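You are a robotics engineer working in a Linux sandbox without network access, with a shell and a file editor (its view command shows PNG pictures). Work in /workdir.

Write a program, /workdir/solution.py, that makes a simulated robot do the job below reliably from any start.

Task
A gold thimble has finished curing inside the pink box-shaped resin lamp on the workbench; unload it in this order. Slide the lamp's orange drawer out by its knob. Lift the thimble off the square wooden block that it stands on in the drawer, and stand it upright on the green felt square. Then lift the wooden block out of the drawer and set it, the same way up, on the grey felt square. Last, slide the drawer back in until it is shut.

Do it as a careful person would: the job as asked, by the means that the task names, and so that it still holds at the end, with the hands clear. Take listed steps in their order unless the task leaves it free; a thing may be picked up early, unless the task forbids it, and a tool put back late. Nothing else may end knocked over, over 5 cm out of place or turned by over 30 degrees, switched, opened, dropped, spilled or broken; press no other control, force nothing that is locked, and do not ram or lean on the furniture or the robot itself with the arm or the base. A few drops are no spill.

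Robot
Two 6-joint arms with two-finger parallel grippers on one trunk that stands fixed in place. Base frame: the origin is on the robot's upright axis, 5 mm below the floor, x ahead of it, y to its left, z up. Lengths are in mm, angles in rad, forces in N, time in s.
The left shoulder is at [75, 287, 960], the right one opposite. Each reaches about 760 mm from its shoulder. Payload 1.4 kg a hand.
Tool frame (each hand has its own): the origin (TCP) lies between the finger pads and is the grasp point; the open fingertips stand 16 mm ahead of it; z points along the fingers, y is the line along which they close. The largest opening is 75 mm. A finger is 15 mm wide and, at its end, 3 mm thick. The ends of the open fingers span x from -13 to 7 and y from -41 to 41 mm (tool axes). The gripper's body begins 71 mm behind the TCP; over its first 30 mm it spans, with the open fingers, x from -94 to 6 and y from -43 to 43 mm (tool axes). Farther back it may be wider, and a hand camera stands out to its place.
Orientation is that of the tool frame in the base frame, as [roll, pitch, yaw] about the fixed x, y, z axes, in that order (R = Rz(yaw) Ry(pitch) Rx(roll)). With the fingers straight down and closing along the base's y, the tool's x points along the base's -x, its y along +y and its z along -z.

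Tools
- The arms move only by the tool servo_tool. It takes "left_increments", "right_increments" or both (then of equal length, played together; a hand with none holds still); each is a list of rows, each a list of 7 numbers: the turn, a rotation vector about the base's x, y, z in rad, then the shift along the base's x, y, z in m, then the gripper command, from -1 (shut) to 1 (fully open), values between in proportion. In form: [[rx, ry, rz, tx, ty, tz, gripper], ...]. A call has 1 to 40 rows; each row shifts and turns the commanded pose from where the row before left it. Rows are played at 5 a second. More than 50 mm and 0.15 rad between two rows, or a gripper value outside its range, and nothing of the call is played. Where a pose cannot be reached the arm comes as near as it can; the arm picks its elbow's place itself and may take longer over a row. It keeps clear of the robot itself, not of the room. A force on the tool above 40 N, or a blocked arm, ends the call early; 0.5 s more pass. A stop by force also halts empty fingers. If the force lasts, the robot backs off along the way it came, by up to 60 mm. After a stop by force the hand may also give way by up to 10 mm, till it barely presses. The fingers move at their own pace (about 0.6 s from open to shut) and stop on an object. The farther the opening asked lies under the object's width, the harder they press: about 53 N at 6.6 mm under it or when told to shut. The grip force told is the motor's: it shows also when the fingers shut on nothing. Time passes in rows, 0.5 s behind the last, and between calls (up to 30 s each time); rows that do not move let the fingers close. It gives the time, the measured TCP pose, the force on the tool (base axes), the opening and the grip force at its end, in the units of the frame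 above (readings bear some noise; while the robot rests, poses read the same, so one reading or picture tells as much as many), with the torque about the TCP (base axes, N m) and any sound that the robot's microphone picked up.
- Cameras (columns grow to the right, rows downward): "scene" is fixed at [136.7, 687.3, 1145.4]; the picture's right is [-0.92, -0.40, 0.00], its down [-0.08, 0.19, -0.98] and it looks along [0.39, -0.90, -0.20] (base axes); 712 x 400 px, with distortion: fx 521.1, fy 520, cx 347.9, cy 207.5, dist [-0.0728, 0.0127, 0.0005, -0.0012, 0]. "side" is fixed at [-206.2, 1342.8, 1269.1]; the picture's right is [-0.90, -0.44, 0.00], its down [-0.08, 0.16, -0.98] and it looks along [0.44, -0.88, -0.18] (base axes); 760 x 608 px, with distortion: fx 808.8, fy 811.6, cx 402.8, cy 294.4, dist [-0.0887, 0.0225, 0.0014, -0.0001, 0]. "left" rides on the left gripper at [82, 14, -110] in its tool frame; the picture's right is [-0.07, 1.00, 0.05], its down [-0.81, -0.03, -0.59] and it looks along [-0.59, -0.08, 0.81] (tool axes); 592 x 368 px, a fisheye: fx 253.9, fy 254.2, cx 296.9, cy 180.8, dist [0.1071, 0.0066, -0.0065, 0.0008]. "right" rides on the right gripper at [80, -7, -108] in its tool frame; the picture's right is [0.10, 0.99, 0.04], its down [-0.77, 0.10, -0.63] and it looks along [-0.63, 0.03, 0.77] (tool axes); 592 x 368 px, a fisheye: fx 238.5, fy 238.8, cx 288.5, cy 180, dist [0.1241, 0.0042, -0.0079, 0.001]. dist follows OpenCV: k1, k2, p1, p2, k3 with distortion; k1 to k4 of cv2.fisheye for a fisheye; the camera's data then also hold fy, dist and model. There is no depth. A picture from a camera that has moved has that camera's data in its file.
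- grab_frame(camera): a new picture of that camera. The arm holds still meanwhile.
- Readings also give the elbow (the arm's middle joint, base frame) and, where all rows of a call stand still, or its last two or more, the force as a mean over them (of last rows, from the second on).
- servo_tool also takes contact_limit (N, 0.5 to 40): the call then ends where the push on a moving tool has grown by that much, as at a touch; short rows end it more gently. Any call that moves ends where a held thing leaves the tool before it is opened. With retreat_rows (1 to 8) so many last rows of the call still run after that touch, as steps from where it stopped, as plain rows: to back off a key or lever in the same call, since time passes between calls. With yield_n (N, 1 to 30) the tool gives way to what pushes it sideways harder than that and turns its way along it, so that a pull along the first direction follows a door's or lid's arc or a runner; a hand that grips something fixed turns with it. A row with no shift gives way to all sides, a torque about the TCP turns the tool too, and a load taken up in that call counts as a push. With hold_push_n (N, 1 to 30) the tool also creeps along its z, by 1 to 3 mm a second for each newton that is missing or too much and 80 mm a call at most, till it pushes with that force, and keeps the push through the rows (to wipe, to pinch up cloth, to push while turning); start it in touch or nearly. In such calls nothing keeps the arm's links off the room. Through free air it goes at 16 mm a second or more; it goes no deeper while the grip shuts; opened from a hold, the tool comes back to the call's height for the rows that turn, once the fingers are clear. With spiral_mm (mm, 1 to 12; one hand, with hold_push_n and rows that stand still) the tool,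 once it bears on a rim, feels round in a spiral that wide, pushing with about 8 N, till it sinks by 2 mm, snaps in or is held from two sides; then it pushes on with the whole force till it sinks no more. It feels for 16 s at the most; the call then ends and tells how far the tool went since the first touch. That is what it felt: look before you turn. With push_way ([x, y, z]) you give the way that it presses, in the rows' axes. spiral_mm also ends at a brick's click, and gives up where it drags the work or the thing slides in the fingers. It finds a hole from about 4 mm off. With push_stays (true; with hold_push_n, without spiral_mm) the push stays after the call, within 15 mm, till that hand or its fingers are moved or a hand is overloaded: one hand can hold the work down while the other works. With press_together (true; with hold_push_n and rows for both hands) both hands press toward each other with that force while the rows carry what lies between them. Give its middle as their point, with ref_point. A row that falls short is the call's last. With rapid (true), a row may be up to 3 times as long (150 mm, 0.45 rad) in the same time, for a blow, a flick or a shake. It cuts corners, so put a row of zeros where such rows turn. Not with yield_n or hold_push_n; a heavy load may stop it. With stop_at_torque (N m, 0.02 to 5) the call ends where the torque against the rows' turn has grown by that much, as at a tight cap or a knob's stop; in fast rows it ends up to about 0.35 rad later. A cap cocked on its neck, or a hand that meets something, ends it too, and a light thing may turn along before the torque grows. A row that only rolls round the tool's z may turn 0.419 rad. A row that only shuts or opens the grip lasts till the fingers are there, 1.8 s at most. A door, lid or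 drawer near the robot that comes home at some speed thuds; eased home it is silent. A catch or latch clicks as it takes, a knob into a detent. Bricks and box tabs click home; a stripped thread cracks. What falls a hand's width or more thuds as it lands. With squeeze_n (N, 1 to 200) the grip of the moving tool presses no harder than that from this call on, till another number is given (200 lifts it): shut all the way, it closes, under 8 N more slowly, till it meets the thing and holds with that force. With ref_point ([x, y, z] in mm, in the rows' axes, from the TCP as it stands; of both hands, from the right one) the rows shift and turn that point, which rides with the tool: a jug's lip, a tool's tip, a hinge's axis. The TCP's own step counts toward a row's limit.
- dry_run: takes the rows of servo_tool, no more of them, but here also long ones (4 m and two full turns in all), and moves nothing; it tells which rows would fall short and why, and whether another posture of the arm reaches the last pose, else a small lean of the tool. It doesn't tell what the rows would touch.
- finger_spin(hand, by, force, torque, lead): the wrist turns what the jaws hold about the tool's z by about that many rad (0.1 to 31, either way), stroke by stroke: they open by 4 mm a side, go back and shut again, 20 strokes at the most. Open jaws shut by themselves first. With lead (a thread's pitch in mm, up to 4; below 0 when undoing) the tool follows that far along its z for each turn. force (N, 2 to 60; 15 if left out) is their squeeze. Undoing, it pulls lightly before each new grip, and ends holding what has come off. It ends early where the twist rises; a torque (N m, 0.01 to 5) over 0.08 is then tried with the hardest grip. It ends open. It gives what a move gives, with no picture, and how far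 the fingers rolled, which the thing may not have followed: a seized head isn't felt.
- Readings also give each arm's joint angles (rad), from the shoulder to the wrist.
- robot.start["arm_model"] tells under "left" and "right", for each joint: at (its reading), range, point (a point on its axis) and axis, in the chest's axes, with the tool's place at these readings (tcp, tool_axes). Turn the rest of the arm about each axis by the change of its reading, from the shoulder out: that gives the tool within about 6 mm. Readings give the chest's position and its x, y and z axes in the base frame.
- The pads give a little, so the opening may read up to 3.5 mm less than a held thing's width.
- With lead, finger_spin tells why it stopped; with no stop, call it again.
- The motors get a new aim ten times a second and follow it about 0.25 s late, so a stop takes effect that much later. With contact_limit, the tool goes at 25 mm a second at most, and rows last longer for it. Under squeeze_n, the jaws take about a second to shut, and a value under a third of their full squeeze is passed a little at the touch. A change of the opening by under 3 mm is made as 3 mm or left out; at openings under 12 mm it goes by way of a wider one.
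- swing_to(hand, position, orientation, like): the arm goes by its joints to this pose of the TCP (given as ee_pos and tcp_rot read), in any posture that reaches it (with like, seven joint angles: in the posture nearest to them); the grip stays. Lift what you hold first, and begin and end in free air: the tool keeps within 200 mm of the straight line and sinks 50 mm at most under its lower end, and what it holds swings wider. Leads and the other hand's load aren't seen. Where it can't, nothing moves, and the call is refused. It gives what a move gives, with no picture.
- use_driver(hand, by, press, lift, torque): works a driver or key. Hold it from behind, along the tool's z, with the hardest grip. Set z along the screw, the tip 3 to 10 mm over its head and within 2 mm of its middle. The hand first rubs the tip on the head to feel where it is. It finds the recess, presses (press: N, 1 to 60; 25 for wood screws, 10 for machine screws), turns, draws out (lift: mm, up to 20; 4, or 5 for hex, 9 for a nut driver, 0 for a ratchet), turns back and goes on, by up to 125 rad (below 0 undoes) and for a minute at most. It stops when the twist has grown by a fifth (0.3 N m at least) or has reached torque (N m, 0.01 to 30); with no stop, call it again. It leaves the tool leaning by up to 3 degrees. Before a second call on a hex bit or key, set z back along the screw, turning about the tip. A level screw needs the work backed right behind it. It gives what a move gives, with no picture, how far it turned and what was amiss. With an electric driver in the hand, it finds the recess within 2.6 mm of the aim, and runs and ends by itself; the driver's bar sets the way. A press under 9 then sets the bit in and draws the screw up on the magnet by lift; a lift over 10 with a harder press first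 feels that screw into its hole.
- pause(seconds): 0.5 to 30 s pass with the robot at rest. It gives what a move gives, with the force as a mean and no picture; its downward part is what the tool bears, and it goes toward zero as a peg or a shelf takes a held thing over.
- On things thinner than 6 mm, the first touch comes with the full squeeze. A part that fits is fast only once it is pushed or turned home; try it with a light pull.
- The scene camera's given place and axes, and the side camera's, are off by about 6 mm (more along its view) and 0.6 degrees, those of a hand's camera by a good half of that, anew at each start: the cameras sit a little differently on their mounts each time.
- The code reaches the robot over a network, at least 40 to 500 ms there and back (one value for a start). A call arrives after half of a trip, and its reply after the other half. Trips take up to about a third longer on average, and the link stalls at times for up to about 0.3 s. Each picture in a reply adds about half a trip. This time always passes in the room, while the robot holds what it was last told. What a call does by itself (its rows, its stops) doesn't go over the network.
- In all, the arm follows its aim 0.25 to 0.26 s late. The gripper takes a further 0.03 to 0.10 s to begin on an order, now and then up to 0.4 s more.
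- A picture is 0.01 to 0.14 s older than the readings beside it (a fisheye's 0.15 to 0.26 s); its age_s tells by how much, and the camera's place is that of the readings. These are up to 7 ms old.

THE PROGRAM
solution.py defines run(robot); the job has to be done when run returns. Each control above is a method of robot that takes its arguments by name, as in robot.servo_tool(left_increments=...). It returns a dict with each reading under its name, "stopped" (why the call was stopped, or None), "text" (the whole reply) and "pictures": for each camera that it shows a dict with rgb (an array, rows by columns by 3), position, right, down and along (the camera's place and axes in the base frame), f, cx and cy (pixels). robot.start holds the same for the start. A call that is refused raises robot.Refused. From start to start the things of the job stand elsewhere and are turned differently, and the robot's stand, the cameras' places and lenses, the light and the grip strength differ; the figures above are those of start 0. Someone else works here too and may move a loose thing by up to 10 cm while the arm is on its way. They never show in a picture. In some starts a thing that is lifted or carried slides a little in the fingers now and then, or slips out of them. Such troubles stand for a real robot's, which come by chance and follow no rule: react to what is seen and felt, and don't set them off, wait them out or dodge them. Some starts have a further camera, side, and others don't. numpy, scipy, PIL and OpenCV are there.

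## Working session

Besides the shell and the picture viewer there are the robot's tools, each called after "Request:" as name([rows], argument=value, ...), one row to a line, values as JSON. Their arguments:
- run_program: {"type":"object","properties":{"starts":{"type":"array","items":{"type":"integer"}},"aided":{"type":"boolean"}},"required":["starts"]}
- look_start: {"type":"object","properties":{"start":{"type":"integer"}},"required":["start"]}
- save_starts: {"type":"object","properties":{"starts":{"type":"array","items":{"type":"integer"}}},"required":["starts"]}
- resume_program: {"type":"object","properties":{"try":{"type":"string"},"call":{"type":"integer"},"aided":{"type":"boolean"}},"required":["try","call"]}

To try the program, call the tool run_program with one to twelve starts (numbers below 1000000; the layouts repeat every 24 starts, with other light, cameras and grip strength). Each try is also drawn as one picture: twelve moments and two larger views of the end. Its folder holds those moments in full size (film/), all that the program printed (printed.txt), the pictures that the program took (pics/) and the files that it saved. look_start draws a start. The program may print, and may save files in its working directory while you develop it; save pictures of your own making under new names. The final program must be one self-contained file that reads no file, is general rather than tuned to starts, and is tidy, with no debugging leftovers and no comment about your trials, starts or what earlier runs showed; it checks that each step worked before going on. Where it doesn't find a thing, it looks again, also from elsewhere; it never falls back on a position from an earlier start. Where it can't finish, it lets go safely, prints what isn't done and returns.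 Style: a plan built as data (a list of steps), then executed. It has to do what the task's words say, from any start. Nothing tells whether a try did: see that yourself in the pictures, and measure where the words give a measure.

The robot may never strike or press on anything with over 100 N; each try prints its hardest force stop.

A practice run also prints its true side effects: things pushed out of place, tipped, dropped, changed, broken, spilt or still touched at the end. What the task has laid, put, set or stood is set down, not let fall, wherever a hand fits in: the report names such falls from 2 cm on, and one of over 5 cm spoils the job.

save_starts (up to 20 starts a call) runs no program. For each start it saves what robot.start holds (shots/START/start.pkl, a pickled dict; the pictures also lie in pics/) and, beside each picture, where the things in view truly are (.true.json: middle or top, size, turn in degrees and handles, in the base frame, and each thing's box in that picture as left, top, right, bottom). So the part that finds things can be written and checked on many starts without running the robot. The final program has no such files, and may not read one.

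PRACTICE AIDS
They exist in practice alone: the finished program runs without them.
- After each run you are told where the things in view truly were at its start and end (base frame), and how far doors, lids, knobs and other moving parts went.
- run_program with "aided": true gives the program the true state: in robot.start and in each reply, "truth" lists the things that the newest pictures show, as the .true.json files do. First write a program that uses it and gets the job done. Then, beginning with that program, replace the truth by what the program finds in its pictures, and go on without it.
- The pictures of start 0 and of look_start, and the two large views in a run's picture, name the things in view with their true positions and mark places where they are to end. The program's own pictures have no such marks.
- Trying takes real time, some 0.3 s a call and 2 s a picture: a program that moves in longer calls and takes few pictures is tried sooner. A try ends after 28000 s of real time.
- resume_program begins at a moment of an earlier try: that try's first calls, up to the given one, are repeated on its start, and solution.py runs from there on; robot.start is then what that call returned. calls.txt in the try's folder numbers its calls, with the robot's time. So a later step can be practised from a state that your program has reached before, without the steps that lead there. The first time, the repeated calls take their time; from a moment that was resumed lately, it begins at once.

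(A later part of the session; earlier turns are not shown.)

Request:
run_program(starts=[3000,3001,3002,3003,3004,3005])

```text
start 3000: the program ran to its end; ended at 415 s after 211 calls; force stops 0; side effects: thimble tipped; felt patch was pushed out of place; print block was dragged, not carried; picture: runs/030_start3000/film.png
truly, at the start (base frame, mm): resin lamp tray middle [729.0, 17.0, 884.0], slid to 0.0 (shut 0.0, open 105.0); felt patch middle [470.0, -148.0, 868.0], turned 136.0 degrees; printing block middle [735.0, 17.0, 890.0], turned -92.0 degrees; felt patch middle [552.0, 174.0, 868.0], turned -103.0 degrees; resin pendant middle [443.0, 44.0, 869.0], turned -127.0 degrees; resin pendant middle [445.0, -23.0, 869.0], turned -45.0 degrees; felt flower middle [465.0, 241.0, 868.0], turned -93.0 degrees; tape cassette middle [523.0, -343.0, 873.0], turned -36.0 degrees; chipboard tag middle [443.0, -412.0, 867.0], turned -92.0 degrees; wooden tag middle [472.0, 395.0, 868.0], turned -134.0 degrees
truly, at the end (base frame, mm): resin lamp tray middle [629.0, 20.0, 884.0], slid to 100.0 (shut 0.0, open 105.0); thimble middle [550.0, -116.0, 879.0], turned 105.0 degrees; felt patch middle [528.0, -125.0, 868.0], turned 135.0 degrees; printing block middle [635.0, 20.0, 890.0], turned -92.0 degrees; felt patch middle [552.0, 174.0, 868.0], turned -103.0 degrees; felt flower middle [465.0, 241.0, 868.0], turned -93.0 degrees; tape cassette middle [523.0, -343.0, 873.0], turned -36.0 degrees; wooden tag middle [472.0, 395.0, 868.0], turned -134.0 degrees; chipboard tag middle [443.0, -412.0, 867.0], turned -92.0 degrees; resin pendant middle [443.0, 44.0, 869.0], turned -127.0 degrees; resin pendant middle [445.0, -23.0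, 869.0], turned -45.0 degrees; rubber stamp middle [591.0, -376.0, 900.0], turned -115.0 degrees; label printer print key middle [687.0, -237.0, 917.0], slid to -0.0 (shut 0.0, open 3.0); glue gun dock power switch middle [670.0, 209.0, 890.0], turned to -10.0 degrees (shut -10.0, open 10.0); label printer text key middle [689.0, -167.0, 917.0], slid to -0.0 (shut 0.0, open 3.0); glue gun trigger middle [722.0, 237.0, 965.0], slid to -0.0 (shut 0.0, open 9.0)
truly, parts that move: resin lamp tray slides from 0 (shut) to 105 (open) mm: 0 at the start, 0 to 100.1 on the way, 100 at the end; glue gun dock power switch turns from -10 (shut) to 10 (open) degrees: -10 at the start, -10 to -10 on the way, -10 at the end; glue gun trigger slides from 0 (shut) to 9 (open) mm: -0 at the start, -0 to -0 on the way, -0 at the end; embosser crank turns from 0 (shut) to 1080 (open) degrees: 0 at the start, 0 to 0 on the way, 0 at the end; label printer print key slides from 0 (shut) to 3 (open) mm: -0 at the start, -0 to -0 on the way, -0 at the end; label printer text key slides from 0 (shut) to 3 (open) mm: -0 at the start, -0 to -0 on the way, -0 at the end; resin lamp start key slides from 0 (shut) to 3 (open) mm: -0 at the start, -0 to -0 on the way, -0 at the end
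Done: find the lamp and the felts
Done: slide the drawer out
Trouble with 'stand the thimble on the green felt': the thimble does not stand on the green felt
Trouble with 'stand the thimble on the green felt': the thimble does not stand on the green felt
Trouble with 'stand the thimble on the green felt': the thimble does not stand on the green felt
Trouble with 'stand the thimble on the green felt': stopped in row 1 (right hand): the held thing left the tool; the commanded pose is now the measured one
Trouble with 'stand the thimble on the green felt': stopped in row 1 (right hand): the held thing left the tool; the commanded pose is now the measured one
Trouble with 'stand the thimble on the green felt': stopped in row 2 (right hand): the held thing left the tool; the commanded pose is now the measured one
Not done: stand the thimble on the green felt; set the block on the grey felt; see that the block does not overhang its felt; slide the drawer shut; see that the thimble still stands on its felt; see that the block is still on its felt; see that the block is the same way up

start 3001: the program ran to its end; ended at 257 s after 170 calls; force stops 0; side effects: none; picture: runs/030_start3001/film.png
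truly, at the start (base frame, mm): resin lamp tray middle [666.0, 16.0, 878.0], slid to 0.0 (shut 0.0, open 105.0); felt patch middle [455.0, -229.0, 862.0], turned -167.0 degrees; printing block middle [672.0, 16.0, 884.0], turned -85.0 degrees; felt patch middle [424.0, 137.0, 862.0], turned 164.0 degrees; resin pendant middle [388.0, -54.0, 863.0], turned -68.0 degrees; felt flower middle [370.0, 205.0, 862.0], turned -88.0 degrees; resin pendant middle [402.0, 18.0, 863.0], turned -103.0 degrees; wooden tag middle [426.0, 284.0, 862.0], turned -141.0 degrees; tape cassette middle [490.0, -343.0, 867.0], turned -54.0 degrees; glue gun dock power switch middle [585.0, 200.0, 884.0], turned to -10.0 degrees (shut -10.0, open 10.0); chipboard tag middle [422.0, -433.0, 861.0], turned -96.0 degrees; glue gun trigger middle [633.0, 234.0, 959.0], slid to -0.0 (shut 0.0, open 9.0); label printer text key middle [648.0, -171.0, 911.0], slid to -0.0 (shut 0.0, open 3.0); resin lamp start key middle [666.0, -34.0, 951.0], slid to -0.0 (shut 0.0, open 3.0); glue gun dock middle [628.0, 233.0, 879.0], turned -85.0 degrees; glue gun middle [658.0, 236.0, 948.0], turned -85.0 degrees
truly, at the end (base frame, mm): resin lamp tray middle [666.0, 16.0, 878.0], slid to 0.0 (shut 0.0, open 105.0); thimble middle [462.0, -228.0, 876.0], turned -104.0 degrees; felt patch middle [455.0, -229.0, 862.0], turned -167.0 degrees; printing block middle [415.0, 139.0, 877.0], turned -114.0 degrees; felt patch middle [424.0, 137.0, 862.0], turned 164.0 degrees; felt flower middle [370.0, 205.0, 862.0], turned -88.0 degrees; wooden tag middle [426.0, 284.0, 862.0], turned -141.0 degrees; tape cassette middle [490.0, -343.0, 867.0], turned -54.0 degrees; resin pendant middle [388.0, -54.0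, 863.0], turned -68.0 degrees; glue gun dock power switch middle [585.0, 200.0, 884.0], turned to -10.0 degrees (shut -10.0, open 10.0); chipboard tag middle [422.0, -433.0, 861.0], turned -96.0 degrees; glue gun trigger middle [633.0, 234.0, 959.0], slid to -0.0 (shut 0.0, open 9.0); resin pendant middle [402.0, 18.0, 863.0], turned -103.0 degrees; rubber stamp middle [527.0, -439.0, 894.0], turned -108.0 degrees; glue gun middle [658.0, 236.0, 948.0], turned -85.0 degrees; label printer print key middle [654.0, -241.0, 911.0], slid to -0.0 (shut 0.0, open 3.0)
truly, parts that move: resin lamp tray slides from 0 (shut) to 105 (open) mm: 0 at the start, 0 to 103.4 on the way, 0 at the end; glue gun dock power switch turns from -10 (shut) to 10 (open) degrees: -10 at the start, -10 to -10 on the way, -10 at the end; glue gun trigger slides from 0 (shut) to 9 (open) mm: -0 at the start, -0 to -0 on the way, -0 at the end; label printer text key slides from 0 (shut) to 3 (open) mm: -0 at the start, -0 to -0 on the way, -0 at the end; resin lamp start key slides from 0 (shut) to 3 (open) mm: -0 at the start, -0 to -0 on the way, -0 at the end; embosser crank turns from 0 (shut) to 1080 (open) degrees: 0 at the start, 0 to 0 on the way, 0 at the end; label printer print key slides from 0 (shut) to 3 (open) mm: -0 at the start, -0 to -0 on the way, -0 at the end; embosser roller turns from 0 (shut) to 360 (open) degrees: 0 at the start, 0 to 0 on the way, 0 at the end
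Done: find the lamp and the felts
Done: slide the drawer out
Done: stand the thimble on the green felt
Trouble with 'set the block on the grey felt': stopped in row 11 (left hand): the held thing left the tool; the commanded pose is now the measured one
Done: set the block on the grey felt
Done: see that the block does not overhang its felt
Done: slide the drawer shut
Done: see that the thimble still stands on its felt
Done: see that the block is still on its felt
Done: see that the block is the same way up

start 3002: the program ran to its end; ended at 217 s after 143 calls; force stops 0; side effects: none; picture: runs/030_start3002/film.png
truly, at the start (base frame, mm): resin lamp tray middle [669.0, -110.0, 876.0], slid to 0.0 (shut 0.0, open 105.0); thimble middle [674.0, -111.0, 904.0], turned -95.0 degrees; felt patch middle [383.0, -257.0, 859.0], turned 39.0 degrees; printing block middle [674.0, -111.0, 882.0], turned -95.0 degrees; felt patch middle [520.0, 7.0, 859.0], turned 144.0 degrees; resin pendant middle [395.0, -140.0, 860.0], turned -41.0 degrees; resin pendant middle [392.0, -57.0, 860.0], turned -66.0 degrees; wooden tag middle [462.0, 216.0, 859.0], turned -62.0 degrees; felt flower middle [421.0, 135.0, 859.0], turned -96.0 degrees; leather patch middle [445.0, 491.0, 859.0], turned -95.0 degrees; tape cassette middle [460.0, -375.0, 865.0], turned -143.0 degrees; embosser crank middle [580.0, 470.0, 915.0], turned to 0.0 degrees (shut 0.0, open 1080.0); chipboard tag middle [353.0, -472.0, 858.0], turned -93.0 degrees; leather patch middle [453.0, 581.0, 859.0], turned -95.0 degrees; label printer text key middle [619.0, -292.0, 908.0], slid to -0.0 (shut 0.0, open 3.0); resin lamp start key middle [660.0, -160.0, 948.0], slid to -0.0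 (shut 0.0, open 3.0)
truly, at the end (base frame, mm): resin lamp tray middle [669.0, -110.0, 876.0], slid to 0.0 (shut 0.0, open 105.0); thimble middle [383.0, -254.0, 873.0], turned -107.0 degrees; felt patch middle [383.0, -257.0, 859.0], turned 39.0 degrees; printing block middle [516.0, 13.0, 874.0], turned -14.0 degrees; felt patch middle [520.0, 7.0, 859.0], turned 144.0 degrees; wooden tag middle [462.0, 216.0, 859.0], turned -62.0 degrees; felt flower middle [421.0, 135.0, 859.0], turned -96.0 degrees; resin pendant middle [395.0, -140.0, 860.0], turned -41.0 degrees; tape cassette middle [460.0, -375.0, 865.0], turned -143.0 degrees; resin pendant middle [392.0, -57.0, 860.0], turned -66.0 degrees; label printer text key middle [619.0, -292.0, 908.0], slid to -0.0 (shut 0.0, open 3.0); chipboard tag middle [353.0, -472.0, 858.0], turned -93.0 degrees; label printer print key middle [613.0, -361.0, 908.0], slid to -0.0 (shut 0.0, open 3.0); leather patch middle [445.0, 491.0, 859.0], turned -95.0 degrees; glue gun dock power switch middle [621.0, 85.0, 881.0], turned to -10.0 degrees (shut -10.0, open 10.0); glue gun trigger middle [673.0, 110.0, 956.0], slid to -0.0 (shut 0.0, open 9.0)
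truly, parts that move: resin lamp tray slides from 0 (shut) to 105 (open) mm: 0 at the start, 0 to 100.2 on the way, 0 at the end; embosser crank turns from 0 (shut) to 1080 (open) degrees: 0 at the start, 0 to 0 on the way, 0 at the end; label printer text key slides from 0 (shut) to 3 (open) mm: -0 at the start, -0 to -0 on the way, -0 at the end; resin lamp start key slides from 0 (shut) to 3 (open) mm: -0 at the start, -0 to -0 on the way, -0 at the end; glue gun dock power switch turns from -10 (shut) to 10 (open) degrees: -10 at the start, -10 to -10 on the way, -10 at the end; glue gun trigger slides from 0 (shut) to 9 (open) mm: -0 at the start, -0 to -0 on the way, -0 at the end; label printer print key slides from 0 (shut) to 3 (open) mm: -0 at the start, -0 to -0 on the way, -0 at the end; label printer lid turns from 0 (shut) to 100 (open) degrees: -0 at the start, -0 to -0 on the way, -0 at the end
Done: find the lamp and the felts
Done: slide the drawer out
Done: stand the thimble on the green felt
Done: set the block on the grey felt
Done: see that the block does not overhang its felt
Done: slide the drawer shut
Done: see that the thimble still stands on its felt
Done: see that the block is still on its felt
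Done: see that the block is the same way up

start 3003: the program ran to its end; ended at 199 s after 146 calls; force stops 0; side effects: none; picture: runs/030_start3003/film.png
truly, at the start (base frame, mm): resin lamp tray middle [701.0, -37.0, 881.0], slid to 0.0 (shut 0.0, open 105.0); felt patch middle [412.0, -173.0, 865.0], turned 43.0 degrees; printing block middle [706.0, -37.0, 887.0], turned -89.0 degrees; felt patch middle [502.0, 70.0, 865.0], turned 30.0 degrees; resin pendant middle [416.0, -18.0, 866.0], turned -76.0 degrees; resin pendant middle [436.0, -85.0, 866.0], turned -89.0 degrees; felt flower middle [421.0, 168.0, 865.0], turned -90.0 degrees; wooden tag middle [438.0, 241.0, 865.0], turned -92.0 degrees; tape cassette middle [513.0, -321.0, 870.0], turned -72.0 degrees; glue gun dock power switch middle [632.0, 152.0, 887.0], turned to -10.0 degrees (shut -10.0, open 10.0); label printer text key middle [669.0, -223.0, 914.0], slid to -0.0 (shut 0.0, open 3.0); chipboard tag middle [489.0, -495.0, 864.0], turned -87.0 degrees; label printer print key middle [671.0, -293.0, 914.0], slid to -0.0 (shut 0.0, open 3.0); resin lamp start key middle [697.0, -87.0, 954.0], slid to -0.0 (shut 0.0, open 3.0); glue gun trigger middle [682.0, 183.0, 962.0], slid to -0.0 (shut 0.0, open 9.0)
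truly, at the end (base frame, mm): resin lamp tray middle [701.0, -37.0, 881.0], slid to 0.0 (shut 0.0, open 105.0); thimble middle [412.0, -173.0, 878.0], turned -94.0 degrees; felt patch middle [412.0, -173.0, 865.0], turned 43.0 degrees; printing block middle [499.0, 69.0, 880.0], turned -53.0 degrees; felt patch middle [502.0, 70.0, 865.0], turned 30.0 degrees; wooden tag middle [438.0, 241.0, 865.0], turned -92.0 degrees; felt flower middle [421.0, 168.0, 865.0], turned -90.0 degrees; tape cassette middle [513.0, -321.0, 870.0], turned -72.0 degrees; resin pendant middle [436.0, -85.0, 866.0], turned -89.0 degrees; resin pendant middle [416.0, -18.0, 866.0], turned -76.0 degrees; glue gun dock power switch middle [632.0, 152.0, 887.0], turned to -10.0 degrees (shut -10.0, open 10.0); glue gun trigger middle [682.0, 183.0, 962.0], slid to -0.0 (shut 0.0, open 9.0); label printer text key middle [669.0, -223.0, 914.0], slid to -0.0 (shut 0.0, open 3.0); label printer print key middle [671.0, -293.0, 914.0], slid to -0.0 (shut 0.0, open 3.0); chipboard tag middle [489.0, -495.0, 864.0], turned -87.0 degrees; glue gun middle [707.0, 183.0, 951.0], turned -89.0 degrees
truly, parts that move: resin lamp tray slides from 0 (shut) to 105 (open) mm: 0 at the start, 0 to 103.5 on the way, 0 at the end; glue gun dock power switch turns from -10 (shut) to 10 (open) degrees: -10 at the start, -10 to -10 on the way, -10 at the end; label printer text key slides from 0 (shut) to 3 (open) mm: -0 at the start, -0 to -0 on the way, -0 at the end; label printer print key slides from 0 (shut) to 3 (open) mm: -0 at the start, -0 to -0 on the way, -0 at the end; resin lamp start key slides from 0 (shut) to 3 (open) mm: -0 at the start, -0 to -0 on the way, -0 at the end; glue gun trigger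 slides from 0 (shut) to 9 (open) mm: -0 at the start, -0 to -0 on the way, -0 at the end; embosser crank turns from 0 (shut) to 1080 (open) degrees: 0 at the start, 0 to 0 on the way, 0 at the end; embosser roller turns from 0 (shut) to 360 (open) degrees: 0 at the start, 0 to 0 on the way, 0 at the end
Done: find the lamp and the felts
Done: slide the drawer out
Done: stand the thimble on the green felt
Done: set the block on the grey felt
Done: see that the block does not overhang its felt
Done: slide the drawer shut
Done: see that the thimble still stands on its felt
Done: see that the block is still on its felt
Done: see that the block is the same way up

start 3004: the program ran to its end; ended at 196 s after 147 calls; force stops 0; side effects: none; picture: runs/030_start3004/film.png
truly, at the start (base frame, mm): resin lamp tray middle [692.0, -113.0, 876.0], slid to 0.0 (shut 0.0, open 105.0); felt patch middle [446.0, -286.0, 860.0], turned 74.0 degrees; printing block middle [698.0, -113.0, 882.0], turned -96.0 degrees; felt patch middle [536.0, 5.0, 860.0], turned -12.0 degrees; resin pendant middle [405.0, -127.0, 860.0], turned -72.0 degrees; resin pendant middle [414.0, -58.0, 860.0], turned -124.0 degrees; felt flower middle [436.0, 127.0, 859.0], turned -92.0 degrees; wooden tag middle [444.0, 252.0, 859.0], turned -66.0 degrees; tape cassette middle [436.0, -430.0, 865.0], turned -106.0 degrees; label printer text key middle [638.0, -293.0, 909.0], slid to -0.0 (shut 0.0, open 3.0); chipboard tag middle [410.0, -510.0, 858.0], turned -100.0 degrees; resin lamp start key middle [682.0, -162.0, 948.0], slid to -0.0 (shut 0.0, open 3.0); label printer print key middle [631.0, -363.0, 909.0], slid to -0.0 (shut 0.0, open 3.0); glue gun dock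 power switch middle [648.0, 83.0, 881.0], turned to -10.0 degrees (shut -10.0, open 10.0); glue gun trigger middle [702.0, 107.0, 956.0], slid to -0.0 (shut 0.0, open 9.0); rubber stamp middle [501.0, -544.0, 892.0], turned -69.0 degrees
truly, at the end (base frame, mm): resin lamp tray middle [692.0, -112.0, 876.0], slid to 0.0 (shut 0.0, open 105.0); thimble middle [441.0, -285.0, 874.0], turned -112.0 degrees; felt patch middle [446.0, -286.0, 860.0], turned 74.0 degrees; printing block middle [539.0, 9.0, 875.0], turned -13.0 degrees; felt patch middle [536.0, 5.0, 860.0], turned -12.0 degrees; wooden tag middle [444.0, 252.0, 859.0], turned -66.0 degrees; resin pendant middle [405.0, -127.0, 860.0], turned -72.0 degrees; felt flower middle [436.0, 127.0, 859.0], turned -92.0 degrees; resin pendant middle [414.0, -58.0, 860.0], turned -124.0 degrees; tape cassette middle [436.0, -430.0, 865.0], turned -106.0 degrees; label printer text key middle [638.0, -293.0, 909.0], slid to -0.0 (shut 0.0, open 3.0); label printer print key middle [631.0, -363.0, 909.0], slid to -0.0 (shut 0.0, open 3.0); resin lamp start key middle [682.0, -162.0, 949.0], slid to -0.0 (shut 0.0, open 3.0); leather patch middle [482.0, 493.0, 859.0], turned -96.0 degrees; chipboard tag middle [410.0, -510.0, 858.0], turned -100.0 degrees; embosser crank middle [616.0, 469.0, 915.0], turned to 0.0 degrees (shut 0.0, open 1080.0)
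truly, parts that move: resin lamp tray slides from 0 (shut) to 105 (open) mm: 0 at the start, 0 to 105 on the way, 0 at the end; label printer text key slides from 0 (shut) to 3 (open) mm: -0 at the start, -0 to -0 on the way, -0 at the end; resin lamp start key slides from 0 (shut) to 3 (open) mm: -0 at the start, -0 to -0 on the way, -0 at the end; label printer print key slides from 0 (shut) to 3 (open) mm: -0 at the start, -0 to -0 on the way, -0 at the end; glue gun dock power switch turns from -10 (shut) to 10 (open) degrees: -10 at the start, -10 to -10 on the way, -10 at the end; glue gun trigger slides from 0 (shut) to 9 (open) mm: -0 at the start, -0 to -0 on the way, -0 at the end; embosser crank turns from 0 (shut) to 1080 (open) degrees: 0 at the start, 0 to 0 on the way, 0 at the end
Done: find the lamp and the felts
Done: slide the drawer out
Done: stand the thimble on the green felt
Done: set the block on the grey felt
Done: see that the block does not overhang its felt
Done: slide the drawer shut
Done: see that the thimble still stands on its felt
Done: see that the block is still on its felt
Done: see that the block is the same way up

start 3005: the program ran to its end; ended at 213 s after 162 calls; force stops 0; side effects: none; picture: runs/030_start3005/film.png
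truly, at the start (base frame, mm): resin lamp tray middle [728.0, 92.0, 873.0], slid to 0.0 (shut 0.0, open 105.0); thimble middle [733.0, 92.0, 903.0], turned -83.0 degrees; felt patch middle [485.0, -178.0, 857.0], turned 113.0 degrees; printing block middle [733.0, 92.0, 879.0], turned -83.0 degrees; felt patch middle [466.0, 180.0, 857.0], turned -18.0 degrees; resin pendant middle [440.0, 86.0, 858.0], turned -65.0 degrees; felt flower middle [444.0, 279.0, 857.0], turned -80.0 degrees; resin pendant middle [464.0, 25.0, 858.0], turned -98.0 degrees; wooden tag middle [402.0, 387.0, 857.0], turned -29.0 degrees; tape cassette middle [563.0, -256.0, 862.0], turned -30.0 degrees; chipboard tag middle [487.0, -355.0, 856.0], turned -84.0 degrees; glue gun dock power switch middle [642.0, 273.0, 879.0], turned to -10.0 degrees (shut -10.0, open 10.0); glue gun trigger middle [689.0, 309.0, 954.0], slid to -0.0 (shut 0.0, open 9.0)
truly, at the end (base frame, mm): resin lamp tray middle [734.0, 94.0, 873.0], slid to 0.0 (shut 0.0, open 105.0); thimble middle [486.0, -180.0, 871.0], turned -112.0 degrees; felt patch middle [485.0, -178.0, 857.0], turned 113.0 degrees; printing block middle [464.0, 183.0, 872.0], turned -104.0 degrees; felt patch middle [466.0, 180.0, 857.0], turned -18.0 degrees; felt flower middle [444.0, 279.0, 857.0], turned -80.0 degrees; wooden tag middle [402.0, 387.0, 857.0], turned -29.0 degrees; resin pendant middle [440.0, 86.0, 858.0], turned -65.0 degrees; chipboard tag middle [487.0, -355.0, 856.0], turned -84.0 degrees; tape cassette middle [563.0, -256.0, 862.0], turned -30.0 degrees; resin pendant middle [464.0, 25.0, 858.0], turned -98.0 degrees; glue gun dock power switch middle [642.0, 273.0, 879.0], turned to -10.0 degrees (shut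 -10.0, open 10.0); rubber stamp middle [629.0, -330.0, 889.0], turned -90.0 degrees; glue gun trigger middle [689.0, 309.0, 954.0], slid to -0.0 (shut 0.0, open 9.0); glue gun middle [713.0, 311.0, 943.0], turned -83.0 degrees; glue gun dock middle [684.0, 308.0, 874.0], turned -83.0 degrees
truly, parts that move: resin lamp tray slides from 0 (shut) to 105 (open) mm: 0 at the start, 0 to 99.5 on the way, 0 at the end; glue gun dock power switch turns from -10 (shut) to 10 (open) degrees: -10 at the start, -10 to -10 on the way, -10 at the end; glue gun trigger slides from 0 (shut) to 9 (open) mm: -0 at the start, -0 to -0 on the way, -0 at the end; resin lamp start key slides from 0 (shut) to 3 (open) mm: -0 at the start, -0 to -0 on the way, -0 at the end; label printer text key slides from 0 (shut) to 3 (open) mm: -0 at the start, -0 to -0 on the way, -0 at the end; label printer print key slides from 0 (shut) to 3 (open) mm: -0 at the start, -0 to -0 on the way, -0 at the end
Done: find the lamp and the felts
Done: slide the drawer out
Done: stand the thimble on the green felt
Done: set the block on the grey felt
Done: see that the block does not overhang its felt
Done: slide the drawer shut
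Done: see that the thimble still stands on its felt
Done: see that the block is still on its felt
Done: see that the block is the same way up
```

```bash
cd /workdir && for r in runs/030_*; do echo $r $(grep -c Done $r/printed.txt); grep -v "^Done" $r/printed.txt | cut -c1-170; done
```

```text
runs/030_start3000 2
Trouble with 'stand the thimble on the green felt': the thimble does not stand on the green felt
Trouble with 'stand the thimble on the green felt': the thimble does not stand on the green felt
Trouble with 'stand the thimble on the green felt': the thimble does not stand on the green felt
Trouble with 'stand the thimble on the green felt': stopped in row 1 (right hand): the held thing left the tool; the commanded pose is now the measured one
Trouble with 'stand the thimble on the green felt': stopped in row 1 (right hand): the held thing left the tool; the commanded pose is now the measured one
Trouble with 'stand the thimble on the green felt': stopped in row 2 (right hand): the held thing left the tool; the commanded pose is now the measured one
Not done: stand the thimble on the green felt; set the block on the grey felt; see that the block does not overhang its felt; slide the drawer shut; see that the thimble 
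runs/030_start3001 9
Trouble with 'set the block on the grey felt': stopped in row 11 (left hand): the held thing left the tool; the commanded pose is now the measured one
runs/030_start3002 9
runs/030_start3003 9
runs/030_start3004 9
runs/030_start3005 9
```

```bash
cd /workdir && ls runs/030_start3000 runs/030_start3000/pics runs/030_start3000/film && cat runs/030_start3000/printed.txt && cat runs/030_start3000/calls.txt | cut -c1-200 | head -150
```

```text
runs/030_start3000:
calls.txt
film
film.png
pics
printed.txt
solution.py

runs/030_start3000/film:
00_0s.png
01_24s.png
02_41s.png
03_64s.png
04_85s.png
05_116s.png
06_141s.png
07_183s.png
08_218s.png
09_284s.png
10_335s.png
11_415s.png

runs/030_start3000/pics:
000_left.json
000_left.png
000_right.json
000_right.png
000_scene.json
000_scene.png
000_side.json
000_side.png
002_left.json
002_left.png
005_right.json
005_right.png
007_left.json
007_left.png
010_left.json
010_left.png
012_left.json
012_left.png
019_left.json
019_left.png
022_right.json
022_right.png
024_right.json
024_right.png
026_right.json
026_right.png
032_right.json
032_right.png
033_left.json
033_left.png
035_right.json
035_right.png
036_left.json
036_left.png
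039_right.json
039_right.png
040_left.json
040_left.png
043_right.json
043_right.png
044_left.json
044_left.png
052_left.json
052_left.png
055_left.json
055_left.png
060_right.json
060_right.png
062_right.json
062_right.png
065_right.json
065_right.png
070_right.json
070_right.png
073_right.json
073_right.png
075_right.json
075_right.png
078_right.json
078_right.png
081_right.json
081_right.png
084_right.json
084_right.png
086_right.json
086_right.png
089_right.json
089_right.png
091_right.json
091_right.png
095_right.json
095_right.png
097_left.json
097_left.png
102_right.json
102_right.png
105_right.json
105_right.png
107_right.json
107_right.png
112_right.json
112_right.png
116_right.json
116_right.png
118_right.json
118_right.png
121_right.json
121_right.png
124_right.json
124_right.png
127_right.json
127_right.png
129_right.json
129_right.png
131_right.json
131_right.png
134_right.json
134_right.png
137_right.json
137_right.png
139_left.json
139_left.png
144_right.json
144_right.png
146_right.json
146_right.png
149_right.json
149_right.png
155_right.json
155_right.png
159_right.json
159_right.png
161_right.json
161_right.png
163_right.json
163_right.png
167_right.json
167_right.png
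169_right.json
169_right.png
171_right.json
171_right.png
173_right.json
173_right.png
176_right.json
176_right.png
179_right.json
179_right.png
181_left.json
181_left.png
186_right.json
186_right.png
188_right.json
188_right.png
190_right.json
190_right.png
197_right.json
197_right.png
199_left.json
199_left.png
201_right.json
201_right.png
203_right.json
203_right.png
206_right.json
206_right.png
211_right.json
211_right.png
213_right.json
213_right.png
215_right.json
215_right.png
222_right.json
222_right.png
224_left.json
224_left.png
226_right.json
226_right.png
229_right.json
229_right.png
231_right.json
231_right.png
236_right.json
236_right.png
238_right.json
238_right.png
241_right.json
241_right.png
247_right.json
247_right.png
249_left.json
249_left.png
Done: find the lamp and the felts
Done: slide the drawer out
Trouble with 'stand the thimble on the green felt': the thimble does not stand on the green felt
Trouble with 'stand the thimble on the green felt': the thimble does not stand on the green felt
Trouble with 'stand the thimble on the green felt': the thimble does not stand on the green felt
Trouble with 'stand the thimble on the green felt': stopped in row 1 (right hand): the held thing left the tool; the commanded pose is now the measured one
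Trouble with 'stand the thimble on the green felt': stopped in row 1 (right hand): the held thing left the tool; the commanded pose is now the measured one
Trouble with 'stand the thimble on the green felt': stopped in row 2 (right hand): the held thing left the tool; the commanded pose is now the measured one
Not done: stand the thimble on the green felt; set the block on the grey felt; see that the block does not overhang its felt; slide the drawer shut; see that the thimble still stands on its felt; see that the block is still on its felt; see that the block is the same way up
1 2.6 s servo_tool
2 3.0 s grab_frame
3 6.2 s servo_tool
4 6.6 s grab_frame
5 11.0 s servo_tool
6 11.4 s grab_frame
7 13.7 s servo_tool
8 14.2 s grab_frame
9 16.0 s servo_tool
10 16.4 s grab_frame
11 18.3 s servo_tool
12 19.7 s servo_tool
13 21.1 s servo_tool
14 24.0 s servo_tool
15 24.4 s grab_frame
16 29.2 s servo_tool
17 29.6 s grab_frame
18 31.5 s servo_tool
19 31.9 s grab_frame
20 34.0 s servo_tool
21 34.4 s grab_frame
22 36.3 s servo_tool
23 39.0 s servo_tool
24 41.0 s servo_tool
25 41.5 s grab_frame
26 42.2 s grab_frame
27 44.9 s servo_tool
28 45.3 s grab_frame
29 46.1 s grab_frame
30 48.8 s servo_tool
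31 49.2 s grab_frame
32 50.1 s grab_frame
33 51.9 s servo_tool
34 52.3 s grab_frame
35 53.3 s grab_frame
36 55.9 s servo_tool
37 57.6 s servo_tool
38 61.2 s servo_tool
39 64.1 s servo_tool
40 66.1 s servo_tool
41 66.5 s grab_frame
42 70.7 s servo_tool
43 71.2 s grab_frame
44 74.9 s servo_tool
45 78.6 s servo_tool
46 79.8 s servo_tool
47 80.2 s grab_frame
48 82.2 s servo_tool
49 82.7 s grab_frame
50 85.2 s servo_tool
51 85.6 s grab_frame
52 87.4 s servo_tool
53 91.0 s servo_tool
54 92.8 s servo_tool
55 93.3 s grab_frame
56 99.9 s servo_tool
57 100.3 s grab_frame
58 103.6 s servo_tool
59 104.1 s grab_frame
60 107.6 s servo_tool
61 108.0 s grab_frame
62 110.6 s servo_tool
63 112.8 s servo_tool
64 113.2 s grab_frame
65 116.3 s servo_tool
66 116.8 s grab_frame
67 119.7 s servo_tool
68 120.1 s grab_frame
69 123.4 s servo_tool
70 123.9 s grab_frame
71 128.8 s servo_tool
72 129.2 s grab_frame
73 132.1 s servo_tool
74 133.4 s servo_tool
75 133.9 s grab_frame
76 137.2 s servo_tool
77 137.7 s grab_frame
78 141.3 s servo_tool
79 145.5 s servo_tool
80 147.0 s servo_tool
81 147.5 s grab_frame
82 149.5 s servo_tool
83 149.9 s grab_frame
84 152.3 s servo_tool
85 152.8 s grab_frame
86 154.6 s servo_tool
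87 158.2 s servo_tool
88 159.9 s servo_tool
89 160.3 s grab_frame
90 172.2 s servo_tool
91 176.8 s servo_tool
92 177.3 s grab_frame
93 179.3 s servo_tool
94 179.7 s grab_frame
95 182.7 s servo_tool
96 183.1 s grab_frame
97 185.7 s servo_tool
98 187.8 s servo_tool
99 188.3 s grab_frame
100 193.0 s servo_tool
101 193.5 s grab_frame
102 196.2 s servo_tool
103 196.6 s grab_frame
104 199.7 s servo_tool
105 200.1 s grab_frame
106 205.2 s servo_tool
107 205.7 s grab_frame
108 208.7 s servo_tool
109 210.1 s servo_tool
110 210.5 s grab_frame
111 213.7 s servo_tool
112 214.2 s grab_frame
113 217.5 s servo_tool
114 223.9 s servo_tool
115 225.4 s servo_tool
116 225.9 s grab_frame
117 227.9 s servo_tool
118 228.4 s grab_frame
119 230.8 s servo_tool
120 231.2 s grab_frame
121 233.2 s servo_tool
122 234.4 s servo_tool
123 235.8 s servo_tool
124 239.4 s servo_tool
125 241.3 s servo_tool
126 241.8 s grab_frame
127 253.8 s servo_tool
128 256.1 s servo_tool
129 256.5 s grab_frame
130 259.2 s servo_tool
131 259.6 s grab_frame
132 262.8 s servo_tool
133 263.2 s grab_frame
134 266.0 s servo_tool
135 268.1 s servo_tool
136 268.6 s grab_frame
137 271.8 s servo_tool
138 272.3 s grab_frame
139 274.9 s servo_tool
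140 275.4 s grab_frame
141 278.7 s servo_tool
142 279.2 s grab_frame
143 284.1 s servo_tool
144 284.6 s grab_frame
145 287.6 s servo_tool
146 288.9 s servo_tool
147 289.4 s grab_frame
148 292.9 s servo_tool
149 293.3 s grab_frame
150 296.6 s servo_tool
```

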